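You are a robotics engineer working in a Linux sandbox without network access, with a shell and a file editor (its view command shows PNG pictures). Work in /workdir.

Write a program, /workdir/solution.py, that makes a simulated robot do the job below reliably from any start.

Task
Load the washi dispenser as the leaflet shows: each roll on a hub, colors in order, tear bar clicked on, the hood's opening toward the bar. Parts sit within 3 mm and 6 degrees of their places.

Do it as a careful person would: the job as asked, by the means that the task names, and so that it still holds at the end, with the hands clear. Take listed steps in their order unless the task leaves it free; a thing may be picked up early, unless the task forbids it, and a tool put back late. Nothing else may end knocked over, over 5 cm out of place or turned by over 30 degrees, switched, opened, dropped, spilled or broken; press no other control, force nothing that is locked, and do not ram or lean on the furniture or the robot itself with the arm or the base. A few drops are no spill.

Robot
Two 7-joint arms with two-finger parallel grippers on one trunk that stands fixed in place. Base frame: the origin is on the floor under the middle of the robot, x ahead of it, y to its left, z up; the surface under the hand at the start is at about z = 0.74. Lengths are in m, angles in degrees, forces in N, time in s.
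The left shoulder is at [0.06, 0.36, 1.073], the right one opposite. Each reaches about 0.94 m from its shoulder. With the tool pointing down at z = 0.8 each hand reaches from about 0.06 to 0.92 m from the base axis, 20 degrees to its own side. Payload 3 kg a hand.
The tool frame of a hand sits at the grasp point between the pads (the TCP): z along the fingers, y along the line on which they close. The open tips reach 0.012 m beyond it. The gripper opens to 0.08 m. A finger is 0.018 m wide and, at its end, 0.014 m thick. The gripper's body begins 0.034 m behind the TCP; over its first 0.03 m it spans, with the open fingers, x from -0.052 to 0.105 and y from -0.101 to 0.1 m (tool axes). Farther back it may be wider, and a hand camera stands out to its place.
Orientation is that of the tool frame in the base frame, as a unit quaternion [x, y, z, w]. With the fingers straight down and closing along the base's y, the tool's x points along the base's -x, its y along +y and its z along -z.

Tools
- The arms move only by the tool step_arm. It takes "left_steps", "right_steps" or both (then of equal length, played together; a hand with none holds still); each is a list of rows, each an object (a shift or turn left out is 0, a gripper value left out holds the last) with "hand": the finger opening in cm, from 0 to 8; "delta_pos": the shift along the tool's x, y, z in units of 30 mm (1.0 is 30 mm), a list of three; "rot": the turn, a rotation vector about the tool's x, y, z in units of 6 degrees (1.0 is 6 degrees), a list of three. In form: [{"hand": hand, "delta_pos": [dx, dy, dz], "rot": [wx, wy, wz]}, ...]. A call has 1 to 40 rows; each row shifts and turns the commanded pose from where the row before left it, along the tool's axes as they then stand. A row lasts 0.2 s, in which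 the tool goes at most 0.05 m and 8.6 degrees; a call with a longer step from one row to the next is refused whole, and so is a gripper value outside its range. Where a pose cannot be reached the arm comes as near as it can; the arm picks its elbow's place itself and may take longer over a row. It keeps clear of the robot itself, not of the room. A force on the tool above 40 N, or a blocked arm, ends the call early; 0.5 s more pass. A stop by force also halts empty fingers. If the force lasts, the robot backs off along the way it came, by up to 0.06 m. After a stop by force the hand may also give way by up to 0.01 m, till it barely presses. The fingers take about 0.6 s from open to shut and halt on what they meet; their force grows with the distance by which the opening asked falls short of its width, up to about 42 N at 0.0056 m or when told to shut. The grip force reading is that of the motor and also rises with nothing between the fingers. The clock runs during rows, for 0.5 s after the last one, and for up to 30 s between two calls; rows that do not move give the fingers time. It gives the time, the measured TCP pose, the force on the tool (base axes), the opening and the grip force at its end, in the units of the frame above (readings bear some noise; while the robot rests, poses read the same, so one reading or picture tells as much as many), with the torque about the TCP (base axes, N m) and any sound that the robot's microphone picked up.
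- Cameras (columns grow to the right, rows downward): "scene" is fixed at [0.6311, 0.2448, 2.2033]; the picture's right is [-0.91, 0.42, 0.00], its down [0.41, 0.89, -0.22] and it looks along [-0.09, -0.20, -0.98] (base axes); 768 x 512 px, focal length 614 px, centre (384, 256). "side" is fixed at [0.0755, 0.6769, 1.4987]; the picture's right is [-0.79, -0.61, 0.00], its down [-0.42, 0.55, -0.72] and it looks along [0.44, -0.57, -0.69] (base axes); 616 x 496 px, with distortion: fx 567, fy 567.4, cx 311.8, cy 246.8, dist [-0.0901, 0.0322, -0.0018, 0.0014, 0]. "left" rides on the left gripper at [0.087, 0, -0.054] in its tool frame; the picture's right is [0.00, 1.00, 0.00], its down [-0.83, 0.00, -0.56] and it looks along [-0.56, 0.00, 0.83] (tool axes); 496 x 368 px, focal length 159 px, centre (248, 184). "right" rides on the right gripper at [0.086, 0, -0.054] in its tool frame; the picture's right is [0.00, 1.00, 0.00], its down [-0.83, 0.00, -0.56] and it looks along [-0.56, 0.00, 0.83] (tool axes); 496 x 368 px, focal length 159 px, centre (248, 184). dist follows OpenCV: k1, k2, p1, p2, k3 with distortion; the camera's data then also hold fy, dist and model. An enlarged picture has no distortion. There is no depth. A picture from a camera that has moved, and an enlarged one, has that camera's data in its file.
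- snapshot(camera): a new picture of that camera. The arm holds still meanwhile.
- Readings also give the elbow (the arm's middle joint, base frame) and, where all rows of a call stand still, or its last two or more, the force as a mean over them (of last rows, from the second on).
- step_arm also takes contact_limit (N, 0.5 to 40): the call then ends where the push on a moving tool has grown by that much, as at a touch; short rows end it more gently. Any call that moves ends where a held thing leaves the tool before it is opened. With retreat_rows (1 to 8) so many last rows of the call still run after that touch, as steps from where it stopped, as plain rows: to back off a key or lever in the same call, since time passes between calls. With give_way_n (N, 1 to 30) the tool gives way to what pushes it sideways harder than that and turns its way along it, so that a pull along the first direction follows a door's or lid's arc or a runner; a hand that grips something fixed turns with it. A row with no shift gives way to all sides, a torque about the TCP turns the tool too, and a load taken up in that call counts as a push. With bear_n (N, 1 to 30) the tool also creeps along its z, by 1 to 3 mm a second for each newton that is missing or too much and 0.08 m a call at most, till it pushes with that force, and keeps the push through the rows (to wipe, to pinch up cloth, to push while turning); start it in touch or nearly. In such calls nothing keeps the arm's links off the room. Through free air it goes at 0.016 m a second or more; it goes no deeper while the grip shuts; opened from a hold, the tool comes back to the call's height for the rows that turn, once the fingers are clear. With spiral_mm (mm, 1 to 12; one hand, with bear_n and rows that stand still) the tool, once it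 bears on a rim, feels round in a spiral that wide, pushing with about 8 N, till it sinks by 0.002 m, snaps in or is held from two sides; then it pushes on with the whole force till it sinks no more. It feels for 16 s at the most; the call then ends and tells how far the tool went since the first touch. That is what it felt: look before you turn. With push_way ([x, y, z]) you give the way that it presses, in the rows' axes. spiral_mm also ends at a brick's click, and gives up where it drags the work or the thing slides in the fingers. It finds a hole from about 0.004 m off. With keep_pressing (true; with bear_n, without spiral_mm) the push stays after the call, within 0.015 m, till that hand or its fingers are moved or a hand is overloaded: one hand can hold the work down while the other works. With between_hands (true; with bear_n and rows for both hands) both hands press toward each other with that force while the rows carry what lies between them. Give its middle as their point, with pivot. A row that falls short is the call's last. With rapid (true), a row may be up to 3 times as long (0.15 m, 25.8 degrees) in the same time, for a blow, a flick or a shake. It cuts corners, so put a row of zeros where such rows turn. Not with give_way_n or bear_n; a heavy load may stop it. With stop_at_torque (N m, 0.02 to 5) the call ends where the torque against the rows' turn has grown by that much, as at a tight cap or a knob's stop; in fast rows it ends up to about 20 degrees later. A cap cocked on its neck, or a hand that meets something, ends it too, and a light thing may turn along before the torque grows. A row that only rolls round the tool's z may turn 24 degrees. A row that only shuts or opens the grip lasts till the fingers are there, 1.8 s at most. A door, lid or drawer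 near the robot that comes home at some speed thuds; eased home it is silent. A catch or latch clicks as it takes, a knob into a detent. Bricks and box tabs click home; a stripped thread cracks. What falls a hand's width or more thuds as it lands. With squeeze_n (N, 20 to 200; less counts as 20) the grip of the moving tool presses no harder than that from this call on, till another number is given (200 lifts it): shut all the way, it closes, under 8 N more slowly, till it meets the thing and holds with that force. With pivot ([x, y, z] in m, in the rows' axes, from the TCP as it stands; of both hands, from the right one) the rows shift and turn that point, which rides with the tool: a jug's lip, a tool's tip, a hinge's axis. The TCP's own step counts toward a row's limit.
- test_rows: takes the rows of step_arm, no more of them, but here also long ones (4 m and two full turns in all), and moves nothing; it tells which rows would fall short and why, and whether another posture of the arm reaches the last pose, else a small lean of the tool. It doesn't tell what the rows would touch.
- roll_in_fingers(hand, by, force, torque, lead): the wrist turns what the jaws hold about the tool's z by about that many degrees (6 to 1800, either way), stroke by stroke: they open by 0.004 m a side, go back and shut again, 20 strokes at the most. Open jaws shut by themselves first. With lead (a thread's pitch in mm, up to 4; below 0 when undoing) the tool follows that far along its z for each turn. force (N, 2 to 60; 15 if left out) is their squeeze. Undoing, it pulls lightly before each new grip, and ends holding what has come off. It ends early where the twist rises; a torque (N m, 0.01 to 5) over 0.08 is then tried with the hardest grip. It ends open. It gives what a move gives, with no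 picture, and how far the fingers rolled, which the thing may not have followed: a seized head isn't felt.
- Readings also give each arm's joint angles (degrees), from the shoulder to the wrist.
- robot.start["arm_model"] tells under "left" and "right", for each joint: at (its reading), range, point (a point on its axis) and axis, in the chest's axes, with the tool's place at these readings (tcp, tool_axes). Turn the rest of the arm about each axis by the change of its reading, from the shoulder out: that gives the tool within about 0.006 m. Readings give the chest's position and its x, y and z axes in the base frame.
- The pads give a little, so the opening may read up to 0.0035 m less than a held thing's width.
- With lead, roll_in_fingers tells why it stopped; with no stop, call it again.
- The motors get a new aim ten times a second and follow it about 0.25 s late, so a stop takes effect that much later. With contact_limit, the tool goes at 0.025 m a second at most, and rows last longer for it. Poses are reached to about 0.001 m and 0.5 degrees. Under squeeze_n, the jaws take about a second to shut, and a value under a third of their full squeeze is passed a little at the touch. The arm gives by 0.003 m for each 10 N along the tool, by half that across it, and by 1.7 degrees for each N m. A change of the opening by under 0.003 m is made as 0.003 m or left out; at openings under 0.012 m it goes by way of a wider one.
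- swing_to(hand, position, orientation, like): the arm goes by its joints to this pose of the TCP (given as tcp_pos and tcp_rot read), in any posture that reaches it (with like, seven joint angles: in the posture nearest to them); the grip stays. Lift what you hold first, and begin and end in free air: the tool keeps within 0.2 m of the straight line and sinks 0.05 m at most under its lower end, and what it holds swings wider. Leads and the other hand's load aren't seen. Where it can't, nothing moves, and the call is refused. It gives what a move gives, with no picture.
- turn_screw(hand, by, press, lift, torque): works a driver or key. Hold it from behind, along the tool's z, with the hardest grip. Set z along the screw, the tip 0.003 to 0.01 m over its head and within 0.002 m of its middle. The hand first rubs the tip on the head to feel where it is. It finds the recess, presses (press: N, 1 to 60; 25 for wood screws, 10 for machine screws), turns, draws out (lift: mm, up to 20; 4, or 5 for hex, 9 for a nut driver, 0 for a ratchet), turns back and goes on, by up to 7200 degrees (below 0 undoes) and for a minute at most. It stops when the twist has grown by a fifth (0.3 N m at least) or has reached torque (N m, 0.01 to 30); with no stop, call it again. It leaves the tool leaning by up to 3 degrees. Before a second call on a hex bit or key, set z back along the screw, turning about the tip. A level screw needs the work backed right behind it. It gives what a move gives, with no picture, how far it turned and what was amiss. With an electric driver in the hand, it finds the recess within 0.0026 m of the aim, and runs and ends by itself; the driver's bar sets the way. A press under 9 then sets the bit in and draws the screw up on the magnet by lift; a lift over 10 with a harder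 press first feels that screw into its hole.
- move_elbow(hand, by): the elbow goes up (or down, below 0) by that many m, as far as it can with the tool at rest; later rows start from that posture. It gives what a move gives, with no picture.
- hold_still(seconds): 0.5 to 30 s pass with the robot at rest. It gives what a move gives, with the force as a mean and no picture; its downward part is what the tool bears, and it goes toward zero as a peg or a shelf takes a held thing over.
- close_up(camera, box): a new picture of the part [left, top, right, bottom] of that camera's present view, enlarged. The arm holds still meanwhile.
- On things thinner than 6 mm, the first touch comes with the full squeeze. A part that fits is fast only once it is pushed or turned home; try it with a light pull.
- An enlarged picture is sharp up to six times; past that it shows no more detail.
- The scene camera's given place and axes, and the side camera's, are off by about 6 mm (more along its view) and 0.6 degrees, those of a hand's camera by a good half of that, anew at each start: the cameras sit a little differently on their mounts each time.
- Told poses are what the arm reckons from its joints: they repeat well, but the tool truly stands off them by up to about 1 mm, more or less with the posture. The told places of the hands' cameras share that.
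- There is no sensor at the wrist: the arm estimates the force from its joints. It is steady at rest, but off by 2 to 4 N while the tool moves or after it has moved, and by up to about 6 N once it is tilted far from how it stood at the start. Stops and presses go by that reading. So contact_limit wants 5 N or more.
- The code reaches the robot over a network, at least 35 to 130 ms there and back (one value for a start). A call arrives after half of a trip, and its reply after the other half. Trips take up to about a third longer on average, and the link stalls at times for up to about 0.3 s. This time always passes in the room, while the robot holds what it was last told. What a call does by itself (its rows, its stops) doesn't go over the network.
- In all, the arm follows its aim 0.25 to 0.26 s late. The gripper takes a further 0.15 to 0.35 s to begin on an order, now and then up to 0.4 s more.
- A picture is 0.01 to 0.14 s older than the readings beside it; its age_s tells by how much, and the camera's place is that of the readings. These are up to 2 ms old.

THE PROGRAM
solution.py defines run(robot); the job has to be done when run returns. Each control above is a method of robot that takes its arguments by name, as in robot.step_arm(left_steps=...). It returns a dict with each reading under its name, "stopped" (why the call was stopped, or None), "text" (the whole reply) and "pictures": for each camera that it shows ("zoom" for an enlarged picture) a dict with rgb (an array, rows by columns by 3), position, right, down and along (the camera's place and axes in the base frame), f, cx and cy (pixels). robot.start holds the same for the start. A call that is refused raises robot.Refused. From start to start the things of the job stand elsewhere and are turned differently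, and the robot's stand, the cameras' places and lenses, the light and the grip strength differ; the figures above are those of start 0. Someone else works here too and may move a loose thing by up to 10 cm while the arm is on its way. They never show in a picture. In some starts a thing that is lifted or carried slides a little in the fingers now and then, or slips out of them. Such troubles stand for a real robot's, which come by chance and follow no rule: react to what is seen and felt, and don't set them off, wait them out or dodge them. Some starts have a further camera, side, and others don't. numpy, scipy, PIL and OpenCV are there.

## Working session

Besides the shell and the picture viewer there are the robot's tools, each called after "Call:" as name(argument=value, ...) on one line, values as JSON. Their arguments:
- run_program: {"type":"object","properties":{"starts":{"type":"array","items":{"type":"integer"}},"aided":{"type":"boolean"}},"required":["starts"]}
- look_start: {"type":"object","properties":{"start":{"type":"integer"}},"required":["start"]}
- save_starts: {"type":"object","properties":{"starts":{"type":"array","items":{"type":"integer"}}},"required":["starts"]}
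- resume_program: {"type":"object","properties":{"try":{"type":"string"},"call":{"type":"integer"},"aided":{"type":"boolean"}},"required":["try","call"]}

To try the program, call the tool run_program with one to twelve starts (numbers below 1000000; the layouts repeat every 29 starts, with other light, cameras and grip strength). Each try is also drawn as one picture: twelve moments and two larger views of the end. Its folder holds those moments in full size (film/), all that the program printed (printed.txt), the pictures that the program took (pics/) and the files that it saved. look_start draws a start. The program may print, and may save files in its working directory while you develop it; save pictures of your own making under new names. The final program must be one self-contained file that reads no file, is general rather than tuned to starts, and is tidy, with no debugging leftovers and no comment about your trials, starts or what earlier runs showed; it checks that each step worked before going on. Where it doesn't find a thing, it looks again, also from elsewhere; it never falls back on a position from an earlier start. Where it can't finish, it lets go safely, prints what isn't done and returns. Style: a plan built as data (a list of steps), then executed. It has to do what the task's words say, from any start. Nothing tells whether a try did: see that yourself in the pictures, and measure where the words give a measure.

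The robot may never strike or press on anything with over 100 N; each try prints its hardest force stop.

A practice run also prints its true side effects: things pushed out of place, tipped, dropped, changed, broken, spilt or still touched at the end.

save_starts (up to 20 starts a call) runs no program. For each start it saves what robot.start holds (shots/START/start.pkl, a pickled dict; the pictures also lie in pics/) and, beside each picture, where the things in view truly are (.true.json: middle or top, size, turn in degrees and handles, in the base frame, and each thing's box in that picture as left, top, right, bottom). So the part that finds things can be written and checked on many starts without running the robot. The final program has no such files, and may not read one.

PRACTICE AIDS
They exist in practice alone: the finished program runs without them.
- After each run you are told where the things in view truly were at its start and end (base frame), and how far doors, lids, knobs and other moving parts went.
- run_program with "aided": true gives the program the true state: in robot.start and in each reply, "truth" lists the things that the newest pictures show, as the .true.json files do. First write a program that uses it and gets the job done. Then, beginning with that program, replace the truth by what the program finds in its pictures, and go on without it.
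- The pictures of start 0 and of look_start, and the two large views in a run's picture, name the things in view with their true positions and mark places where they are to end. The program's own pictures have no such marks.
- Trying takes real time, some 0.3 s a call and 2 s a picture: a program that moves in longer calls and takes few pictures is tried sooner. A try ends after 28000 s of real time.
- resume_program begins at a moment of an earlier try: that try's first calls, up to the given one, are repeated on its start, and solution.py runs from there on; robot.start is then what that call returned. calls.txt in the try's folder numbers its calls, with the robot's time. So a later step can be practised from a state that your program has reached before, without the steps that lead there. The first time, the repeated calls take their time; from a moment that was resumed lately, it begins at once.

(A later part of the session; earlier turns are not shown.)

Call:
run_program(starts=[1,5,6,8,12,17,25,10], aided=true)

```text
start 1: the program ran to its end; ended at 1114 s after 805 calls; force stops 8, the hardest at 59 N; side effects: wd hood is still touched; picture: runs/019_start1/film.png
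truly, at the start (base frame, m): dispenser base middle [0.484, 0.036, 0.773], turned 175.0 degrees; tape hub middle [0.634, 0.075, 0.763], turned -39.0 degrees; wide washi roll middle [0.507, 0.232, 0.757], turned -70.0 degrees; tape hub middle [0.533, -0.265, 0.763], turned -103.0 degrees; wide washi roll middle [0.372, 0.358, 0.757], turned -94.0 degrees; tape hub middle [0.37, -0.345, 0.754], turned -54.0 degrees; wide washi roll middle [0.667, 0.178, 0.753], turned 81.0 degrees; tape hub middle [0.633, -0.005, 0.763], turned 53.0 degrees; wide washi roll middle [0.488, 0.408, 0.757], turned -68.0 degrees; tape hub middle [0.399, -0.295, 0.763], turned 79.0 degrees; wide washi roll middle [0.342, 0.217, 0.755], turned -48.0 degrees; dispenser hood middle [0.59, 0.295, 0.785], turned -90.0 degrees; tear bar middle [0.605, -0.218, 0.76], turned -85.0 degrees; dispenser leaflet middle [0.809, 0.037, 0.873], turned -88.0 degrees; dispenser board middle [0.5, 0.05, 0.749], turned -90.0 degrees
truly, at the end (base frame, m): dispenser base middle [0.483, 0.036, 0.773], turned 175.0 degrees; tape hub middle [0.547, 0.023, 0.789], turned 85.0 degrees; wide washi roll middle [0.546, 0.023, 0.788], turned 85.0 degrees; tape hub middle [0.482, 0.028, 0.789], turned -95.0 degrees; wide washi roll middle [0.514, 0.025, 0.788], turned -94.0 degrees; tape hub middle [0.45, 0.031, 0.789], turned -95.0 degrees; wide washi roll middle [0.482, 0.028, 0.788], turned -94.0 degrees; tape hub middle [0.514, 0.025, 0.789], turned -94.0 degrees; wide washi roll middle [0.45, 0.031, 0.788], turned 86.0 degrees; tape hub middle [0.418, 0.033, 0.789], turned -95.0 degrees; wide washi roll middle [0.42, 0.033, 0.788], turned -95.0 degrees; dispenser hood middle [0.551, 0.211, 0.855], turned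 30.0 degrees; tear bar middle [0.486, 0.073, 0.781], turned 175.0 degrees; dispenser board middle [0.5, 0.05, 0.749], turned -90.0 degrees; dispenser leaflet middle [0.809, 0.037, 0.873], turned -88.0 degrees; caddy middle [0.535, -0.68, 0.757], turned -90.0 degrees
hang roll 3 in its bay: the roll 3 does not go into its place
put a hub into roll 3: the fingers missed the roll 3
click the tear bar on: the left arm does not unwind
click the tear bar on: the left arm does not unwind
Not done: empty the hands; find the parts; put the hood on; take the hands away

start 5: the program ran to its end; ended at 1170 s after 893 calls; force stops 1, the hardest at 41 N; side effects: none; picture: runs/019_start5/film.png
truly, at the start (base frame, m): dispenser base middle [0.606, 0.162, 0.773], turned 103.0 degrees; tape hub middle [0.478, 0.105, 0.763], turned -46.0 degrees; wide washi roll middle [0.441, 0.348, 0.755], turned 10.0 degrees; tape hub middle [0.731, -0.127, 0.763], turned 95.0 degrees; wide washi roll middle [0.763, 0.2, 0.754], turned 2.0 degrees; tape hub middle [0.481, -0.296, 0.754], turned 103.0 degrees; wide washi roll middle [0.484, 0.18, 0.757], turned -18.0 degrees; tape hub middle [0.487, -0.113, 0.763], turned -12.0 degrees; wide washi roll middle [0.562, 0.354, 0.757], turned -171.0 degrees; tape hub middle [0.581, -0.257, 0.763], turned -132.0 degrees; wide washi roll middle [0.571, 0.443, 0.757], turned 104.0 degrees; dispenser hood middle [0.716, 0.386, 0.785], turned 59.0 degrees; tear bar middle [0.68, -0.145, 0.763], turned -90.0 degrees; dispenser board middle [0.6, 0.1, 0.749], turned -90.0 degrees; dispenser leaflet middle [0.916, 0.115, 0.873], turned -89.0 degrees; burnisher middle [0.485, -0.59, 0.752], turned -86.0 degrees
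truly, at the end (base frame, m): dispenser base middle [0.606, 0.162, 0.773], turned 103.0 degrees; tape hub middle [0.612, 0.098, 0.789], turned -168.0 degrees; wide washi roll middle [0.612, 0.098, 0.788], turned -168.0 degrees; tape hub middle [0.605, 0.129, 0.789], turned 13.0 degrees; wide washi roll middle [0.605, 0.13, 0.788], turned -167.0 degrees; tape hub middle [0.66, -0.014, 0.764], turned 146.0 degrees; wide washi roll middle [0.59, 0.193, 0.788], turned -167.0 degrees; tape hub middle [0.487, -0.113, 0.763], turned -12.0 degrees; wide washi roll middle [0.66, -0.014, 0.757], turned 163.0 degrees; tape hub middle [0.59, 0.193, 0.789], turned 13.0 degrees; wide washi roll middle [0.571, 0.443, 0.757], turned 104.0 degrees; dispenser hood middle [0.716, 0.386, 0.785], turned 59.0 degrees; tear bar middle [0.68, -0.145, 0.763], turned -90.0 degrees; burnisher middle [0.485, -0.59, 0.752], turned -86.0 degrees; caddy middle [0.635, -0.63, 0.757], turned -90.0 degrees
put a hub into roll 4: the right arm does not unwind
hang roll 4 in its bay: the right arm did not get where it was sent (stopped in row 1 (right hand): the force on the tool passed i
empty the hands: the roll 4 is not where it was
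put a hub into roll 4: the roll 4 is not where it was
Not done: put a hub into roll 4; hang roll 4 in its bay; put a hub into roll 5; hang roll 5 in its bay; click the tear bar on; put

start 6: the program ran to its end; ended at 1283 s after 1055 calls; force stops 0; side effects: none; picture: runs/019_start6/film.png
truly, at the start (base frame, m): dispenser base middle [0.615, 0.025, 0.773], turned -79.0 degrees; tape hub middle [0.674, -0.193, 0.763], turned -172.0 degrees; wide washi roll middle [0.456, -0.11, 0.757], turned 20.0 degrees; tape hub middle [0.52, -0.393, 0.763], turned 13.0 degrees; wide washi roll middle [0.456, 0.196, 0.757], turned -46.0 degrees; tape hub middle [0.482, -0.291, 0.763], turned -29.0 degrees; wide washi roll middle [0.465, 0.014, 0.757], turned -51.0 degrees; tape hub middle [0.598, -0.183, 0.763], turned -27.0 degrees; wide washi roll middle [0.579, 0.349, 0.757], turned -24.0 degrees; tape hub middle [0.462, -0.238, 0.763], turned 165.0 degrees; wide washi roll middle [0.499, 0.332, 0.757], turned -131.0 degrees; dispenser hood middle [0.668, 0.232, 0.785], turned -89.0 degrees; tear bar middle [0.643, -0.322, 0.762], turned -122.0 degrees; dispenser board middle [0.581, -0.014, 0.749], turned -89.0 degrees
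truly, at the end (base frame, m): dispenser base middle [0.615, 0.025, 0.773], turned -79.0 degrees; tape hub middle [0.617, 0.058, 0.789], turned 11.0 degrees; wide washi roll middle [0.61, 0.089, 0.788], turned 11.0 degrees; tape hub middle [0.61, 0.089, 0.789], turned -169.0 degrees; wide washi roll middle [0.617, 0.058, 0.788], turned -169.0 degrees; tape hub middle [0.623, 0.026, 0.789], turned -169.0 degrees; wide washi roll middle [0.623, 0.026, 0.788], turned 11.0 degrees; tape hub middle [0.635, -0.038, 0.789], turned -169.0 degrees; wide washi roll middle [0.63, -0.006, 0.788], turned -169.0 degrees; tape hub middle [0.63, -0.006, 0.789], turned 11.0 degrees; wide washi roll middle [0.635, -0.039, 0.788], turned 11.0 degrees; dispenser hood middle [0.623, 0.027, 0.797], turned -79.0 degrees; tear bar middle [0.579, 0.018, 0.781], turned -79.0 degrees; burnisher middle [0.485, -0.69, 0.752], turned -86.0 degrees; caddy middle [0.635, -0.73, 0.757], turned -90.0 degrees
put a hub into roll 1: the hub is not where it was
put a hub into roll 4: the roll 4 is not where it was
put a hub into roll 4: the fingers met something on the way to the roll 4
put a hub into roll 4: the roll 4 is not where it was
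The dispenser is loaded.

start 8: the program ran to its end; ended at 738 s after 522 calls; force stops 0; side effects: none; picture: runs/019_start8/film.png
truly, at the start (base frame, m): dispenser base middle [0.515, -0.168, 0.773], turned -170.0 degrees; tape hub middle [0.765, -0.278, 0.754], turned 3.0 degrees; wide washi roll middle [0.611, 0.058, 0.757], turned -117.0 degrees; tape hub middle [0.542, -0.479, 0.763], turned -163.0 degrees; wide washi roll middle [0.469, -0.017, 0.757], turned -54.0 degrees; tape hub middle [0.517, -0.371, 0.763], turned 135.0 degrees; wide washi roll middle [0.455, 0.127, 0.757], turned 12.0 degrees; tape hub middle [0.453, -0.339, 0.763], turned 99.0 degrees; wide washi roll middle [0.725, -0.024, 0.757], turned -175.0 degrees; tape hub middle [0.621, -0.472, 0.763], turned 82.0 degrees; wide washi roll middle [0.438, 0.261, 0.754], turned -88.0 degrees; dispenser hood middle [0.567, 0.303, 0.782], turned -174.0 degrees; tear bar middle [0.678, -0.384, 0.763], turned 81.0 degrees; dispenser board middle [0.6, -0.1, 0.749], turned -90.0 degrees; dispenser leaflet middle [0.886, -0.012, 0.873], turned -93.0 degrees
truly, at the end (base frame, m): dispenser base middle [0.515, -0.169, 0.773], turned -170.0 degrees; tape hub middle [0.452, -0.189, 0.789], turned -80.0 degrees; wide washi roll middle [0.579, -0.165, 0.788], turned -80.0 degrees; tape hub middle [0.548, -0.171, 0.789], turned 100.0 degrees; wide washi roll middle [0.548, -0.171, 0.788], turned 100.0 degrees; tape hub middle [0.484, -0.182, 0.789], turned -80.0 degrees; wide washi roll middle [0.515, -0.178, 0.788], turned 100.0 degrees; tape hub middle [0.516, -0.178, 0.789], turned -80.0 degrees; wide washi roll middle [0.484, -0.183, 0.788], turned -80.0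 degrees; tape hub middle [0.58, -0.165, 0.789], turned -80.0 degrees; wide washi roll middle [0.451, -0.189, 0.788], turned -80.0 degrees; dispenser hood middle [0.517, -0.177, 0.797], turned -170.0 degrees; tear bar middle [0.509, -0.133, 0.781], turned -170.0 degrees; burnisher middle [0.485, -0.79, 0.752], turned -86.0 degrees; caddy middle [0.635, -0.83, 0.757], turned -90.0 degrees
put a hub into roll 5: the left arm does not unwind
The dispenser is loaded.

start 12: the program ran to its end; ended at 959 s after 651 calls; force stops 0; side effects: none; picture: runs/019_start12/film.png
truly, at the start (base frame, m): dispenser base middle [0.587, -0.053, 0.773], turned -175.0 degrees; tape hub middle [0.836, -0.142, 0.755], turned -94.0 degrees; wide washi roll middle [0.756, -0.07, 0.757], turned -159.0 degrees; tape hub middle [0.528, -0.389, 0.763], turned -137.0 degrees; wide washi roll middle [0.551, -0.144, 0.757], turned -88.0 degrees; tape hub middle [0.687, -0.337, 0.763], turned -32.0 degrees; wide washi roll middle [0.667, 0.209, 0.757], turned 123.0 degrees; tape hub middle [0.473, -0.238, 0.755], turned 48.0 degrees; wide washi roll middle [0.495, 0.221, 0.754], turned -52.0 degrees; tape hub middle [0.659, -0.403, 0.763], turned 17.0 degrees; wide washi roll middle [0.516, 0.125, 0.757], turned 122.0 degrees; dispenser hood middle [0.756, 0.086, 0.785], turned 79.0 degrees; tear bar middle [0.73, -0.355, 0.763], turned -90.0 degrees; dispenser board middle [0.652, -0.11, 0.749], turned -90.0 degrees
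truly, at the end (base frame, m): dispenser base middle [0.587, -0.052, 0.773], turned -176.0 degrees; tape hub middle [0.522, -0.064, 0.789], turned 94.0 degrees; wide washi roll middle [0.651, -0.055, 0.788], turned 94.0 degrees; tape hub middle [0.587, -0.059, 0.789], turned 95.0 degrees; wide washi roll middle [0.619, -0.057, 0.788], turned -86.0 degrees; tape hub middle [0.651, -0.055, 0.789], turned 94.0 degrees; wide washi roll middle [0.586, -0.06, 0.788], turned -85.0 degrees; tape hub middle [0.555, -0.062, 0.789], turned 95.0 degrees; wide washi roll middle [0.555, -0.062, 0.788], turned 95.0 degrees; tape hub middle [0.619, -0.057, 0.789], turned 94.0 degrees; wide washi roll middle [0.522, -0.064, 0.788], turned 94.0 degrees; dispenser hood middle [0.587, -0.059, 0.797], turned -175.0 degrees; tear bar middle [0.584, -0.015, 0.781], turned 4.0 degrees; burnisher middle [0.535, -0.79, 0.752], turned -86.0 degrees; caddy middle [0.685, -0.83, 0.757], turned -90.0 degrees
put a hub into roll 5: the right arm did not get where it was sent (stopped in row 2 (right hand): the held thing left the tool; t
empty the hands: the hub has left the fingers
The dispenser is loaded.

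start 17: the program ran to its end; ended at 1053 s after 784 calls; force stops 1, the hardest at 45 N; side effects: none; picture: runs/019_start17/film.png
truly, at the start (base frame, m): dispenser base middle [0.645, -0.02, 0.773], turned 77.0 degrees; tape hub middle [0.471, -0.141, 0.763], turned 174.0 degrees; wide washi roll middle [0.452, 0.386, 0.754], turned 97.0 degrees; tape hub middle [0.522, -0.27, 0.763], turned 86.0 degrees; wide washi roll middle [0.477, -0.016, 0.757], turned -6.0 degrees; tape hub middle [0.549, -0.365, 0.763], turned -103.0 degrees; wide washi roll middle [0.579, 0.167, 0.757], turned 73.0 degrees; tape hub middle [0.769, -0.17, 0.754], turned 16.0 degrees; wide washi roll middle [0.535, 0.251, 0.757], turned -96.0 degrees; tape hub middle [0.469, -0.335, 0.763], turned -16.0 degrees; wide washi roll middle [0.635, 0.298, 0.757], turned -12.0 degrees; dispenser hood middle [0.742, 0.253, 0.785], turned -80.0 degrees; tear bar middle [0.663, -0.266, 0.755], turned 29.0 degrees; dispenser board middle [0.6, 0.0, 0.749], turned -90.0 degrees; burnisher middle [0.485, -0.69, 0.752], turned -86.0 degrees
truly, at the end (base frame, m): dispenser base middle [0.644, -0.02, 0.773], turned 77.0 degrees; tape hub middle [0.636, -0.017, 0.789], turned 167.0 degrees; wide washi roll middle [0.621, -0.08, 0.788], turned 167.0 degrees; tape hub middle [0.644, 0.014, 0.789], turned -13.0 degrees; wide washi roll middle [0.629, -0.048, 0.788], turned -13.0 degrees; tape hub middle [0.621, -0.08, 0.789], turned 167.0 degrees; wide washi roll middle [0.636, -0.017, 0.788], turned 167.0 degrees; tape hub middle [0.651, 0.046, 0.789], turned 167.0 degrees; wide washi roll middle [0.644, 0.015, 0.788], turned 167.0 degrees; tape hub middle [0.629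, -0.049, 0.789], turned 167.0 degrees; wide washi roll middle [0.651, 0.047, 0.788], turned -13.0 degrees; dispenser hood middle [0.637, -0.019, 0.797], turned 77.0 degrees; tear bar middle [0.68, -0.028, 0.781], turned -103.0 degrees; burnisher middle [0.485, -0.69, 0.752], turned -86.0 degrees; caddy middle [0.635, -0.73, 0.757], turned -90.0 degrees
put a hub into roll 4: the fingers met something on the way to the roll 4
put the hood on: the hood is not where it was
put the hood on: the hood is not where it was
put the hood on: the base is not where it was
The dispenser is loaded.

start 25: the program ran to its end; ended at 827 s after 571 calls; force stops 0; side effects: none; picture: runs/019_start25/film.png
truly, at the start (base frame, m): dispenser base middle [0.681, -0.16, 0.773], turned -90.0 degrees; tape hub middle [0.811, -0.213, 0.763], turned -172.0 degrees; wide washi roll middle [0.573, 0.081, 0.757], turned 110.0 degrees; tape hub middle [0.715, -0.47, 0.763], turned -94.0 degrees; wide washi roll middle [0.853, -0.1, 0.757], turned -114.0 degrees; tape hub middle [0.612, -0.442, 0.763], turned 78.0 degrees; wide washi roll middle [0.544, -0.106, 0.753], turned -82.0 degrees; tape hub middle [0.749, -0.311, 0.763], turned -3.0 degrees; wide washi roll middle [0.575, 0.218, 0.757], turned -43.0 degrees; tape hub middle [0.727, -0.413, 0.763], turned 78.0 degrees; wide washi roll middle [0.554, -0.224, 0.754], turned -66.0 degrees; dispenser hood middle [0.782, 0.064, 0.785], turned 153.0 degrees; tear bar middle [0.824, -0.417, 0.762], turned -111.0 degrees; dispenser board middle [0.712, -0.153, 0.749], turned -88.0 degrees
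truly, at the end (base frame, m): dispenser base middle [0.681, -0.16, 0.773], turned -90.0 degrees; tape hub middle [0.69, -0.225, 0.789], turned 0.0 degrees; wide washi roll middle [0.689, -0.096, 0.788], turned 0.0 degrees; tape hub middle [0.689, -0.095, 0.789], turned -180.0 degrees; wide washi roll middle [0.689, -0.128, 0.788], turned 0.0 degrees; tape hub middle [0.69, -0.192, 0.789], turned 0.0 degrees; wide washi roll middle [0.689, -0.16, 0.788], turned -179.0 degrees; tape hub middle [0.689, -0.128, 0.789], turned 0.0 degrees; wide washi roll middle [0.69, -0.193, 0.788], turned -180.0 degrees; tape hub middle [0.689, -0.16, 0.789], turned -179.0 degrees; wide washi roll middle [0.689, -0.225, 0.788], turned 0.0 degrees; dispenser hood middle [0.689, -0.16, 0.797], turned -90.0 degrees; tear bar middle [0.644, -0.16, 0.781], turned -90.0 degrees; burnisher middle [0.585, -0.79, 0.752], turned -86.0 degrees; caddy middle [0.735, -0.83, 0.757], turned -90.0 degrees
put a hub into roll 5: the left arm does not unwind
The dispenser is loaded.

start 10: the program ran to its end; ended at 831 s after 580 calls; force stops 0; side effects: none; picture: runs/019_start10/film.png
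truly, at the start (base frame, m): dispenser base middle [0.624, 0.016, 0.773], turned 171.0 degrees; tape hub middle [0.569, -0.098, 0.763], turned -9.0 degrees; wide washi roll middle [0.452, 0.033, 0.757], turned -92.0 degrees; tape hub middle [0.498, -0.322, 0.763], turned 121.0 degrees; wide washi roll middle [0.479, 0.234, 0.757], turned -15.0 degrees; tape hub middle [0.578, -0.317, 0.763], turned -139.0 degrees; wide washi roll middle [0.557, 0.345, 0.757], turned -166.0 degrees; tape hub middle [0.452, 0.095, 0.763], turned 164.0 degrees; wide washi roll middle [0.602, 0.238, 0.757], turned -47.0 degrees; tape hub middle [0.615, -0.234, 0.763], turned -19.0 degrees; wide washi roll middle [0.628, 0.41, 0.757], turned 175.0 degrees; dispenser hood middle [0.689, 0.28, 0.785], turned -90.0 degrees; tear bar middle [0.739, -0.265, 0.755], turned -118.0 degrees; dispenser board middle [0.598, 0.036, 0.749], turned -90.0 degrees; dispenser leaflet middle [0.894, 0.125, 0.873], turned -84.0 degrees
truly, at the end (base frame, m): dispenser base middle [0.625, 0.017, 0.773], turned 171.0 degrees; tape hub middle [0.623, 0.009, 0.789], turned -99.0 degrees; wide washi roll middle [0.687, 0.0, 0.788], turned 82.0 degrees; tape hub middle [0.559, 0.019, 0.789], turned 81.0 degrees; wide washi roll middle [0.655, 0.004, 0.788], turned 82.0 degrees; tape hub middle [0.591, 0.014, 0.789], turned 81.0 degrees; wide washi roll middle [0.623, 0.009, 0.788], turned 82.0 degrees; tape hub middle [0.688, 0.0, 0.789], turned 82.0 degrees; wide washi roll middle [0.591, 0.014, 0.788], turned -98.0 degrees; tape hub middle [0.655, 0.005, 0.789], turned 82.0 degrees; wide washi roll middle [0.559, 0.019, 0.788], turned 81.0 degrees; dispenser hood middle [0.624, 0.01, 0.797], turned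 171.0 degrees; tear bar middle [0.63, 0.054, 0.781], turned -9.0 degrees; burnisher middle [0.485, -0.64, 0.752], turned -86.0 degrees; caddy middle [0.635, -0.68, 0.757], turned -90.0 degrees
put a hub into roll 5: the fingers missed the hub
The dispenser is loaded.
```

```bash
cd /workdir; ls; ls dev runs | head -80; wc -l src/*; cat dev/sum.py
```

```text
dev
dump.py
mont.py
pics
runs
shots
solution.py
src
start0
dev:
_all.py
base.py
basem.py
build.sh
cal.pkl
cal.py
collect.py
data.py
dbg.py
dims.py
ed.py
exp.sh
fitdev.py
fix.pkl
lib.py
p3.pkl
parts.py
plan.py
src_017
stats.py
sum.py
util.py
views.py

runs:
003_start4
004_start4
005_start4
006_start4
007_start4
008_start4
009_start4
010_start4
011_start4
012_start4
013_start12
013_start4
014_start15
014_start17
014_start19
014_start2
014_start21
014_start22
014_start23
014_start24
014_start27
014_start3
014_start7
014_start9
015_start4
016_start4
017_start0
017_start12
017_start17
017_start19
017_start3
017_start9
018_start12
018_start17
018_start2
018_start25
018_start3
018_start7
019_start1
019_start10
019_start12
019_start17
019_start25
019_start5
019_start6
019_start8
  127 src/a_geometry.py
  215 src/b_shapes.py
  307 src/c_vision.py
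  160 src/d_arm.py
   98 src/e_parts.py
  196 src/f_bench.py
  290 src/g_finding.py
  207 src/h_handling.py
  215 src/i_job.py
 1815 total
import sys,re,glob
for f in sorted(glob.glob(f'/workdir/runs/{sys.argv[1]}*/log.txt')):
    L=open(f).read().split('\n'); name=f.split('/')[-2]
    print(name, [l.split()[0]+'s '+l.split()[-1] for l in L if 'END cpu' in l], 'ferry',sum('> ferry' in l for l in L),'unwind',sum('unwind' in l for l in L),'stops',sum('STOP' in l for l in L))
    n=0
    for i,l in enumerate(L):
        if 'PRINT' in l or 'Traceback' in l or 'confirm_mounted False' in l or 'other arm' in l:
            n+=1
            if n<=int(sys.argv[2]) if len(sys.argv)>2 else n<=5 or 'Not done' in l or 'loaded' in l: print('   ',i+1,re.sub(r'\s+',' ',l)[:170])
    E=[re.search(r'(\(.*?\))',l).group(1) for l in L if 'confirm_mounted True' in l and '(' in l]
    if E: print('    seats',*E)
```

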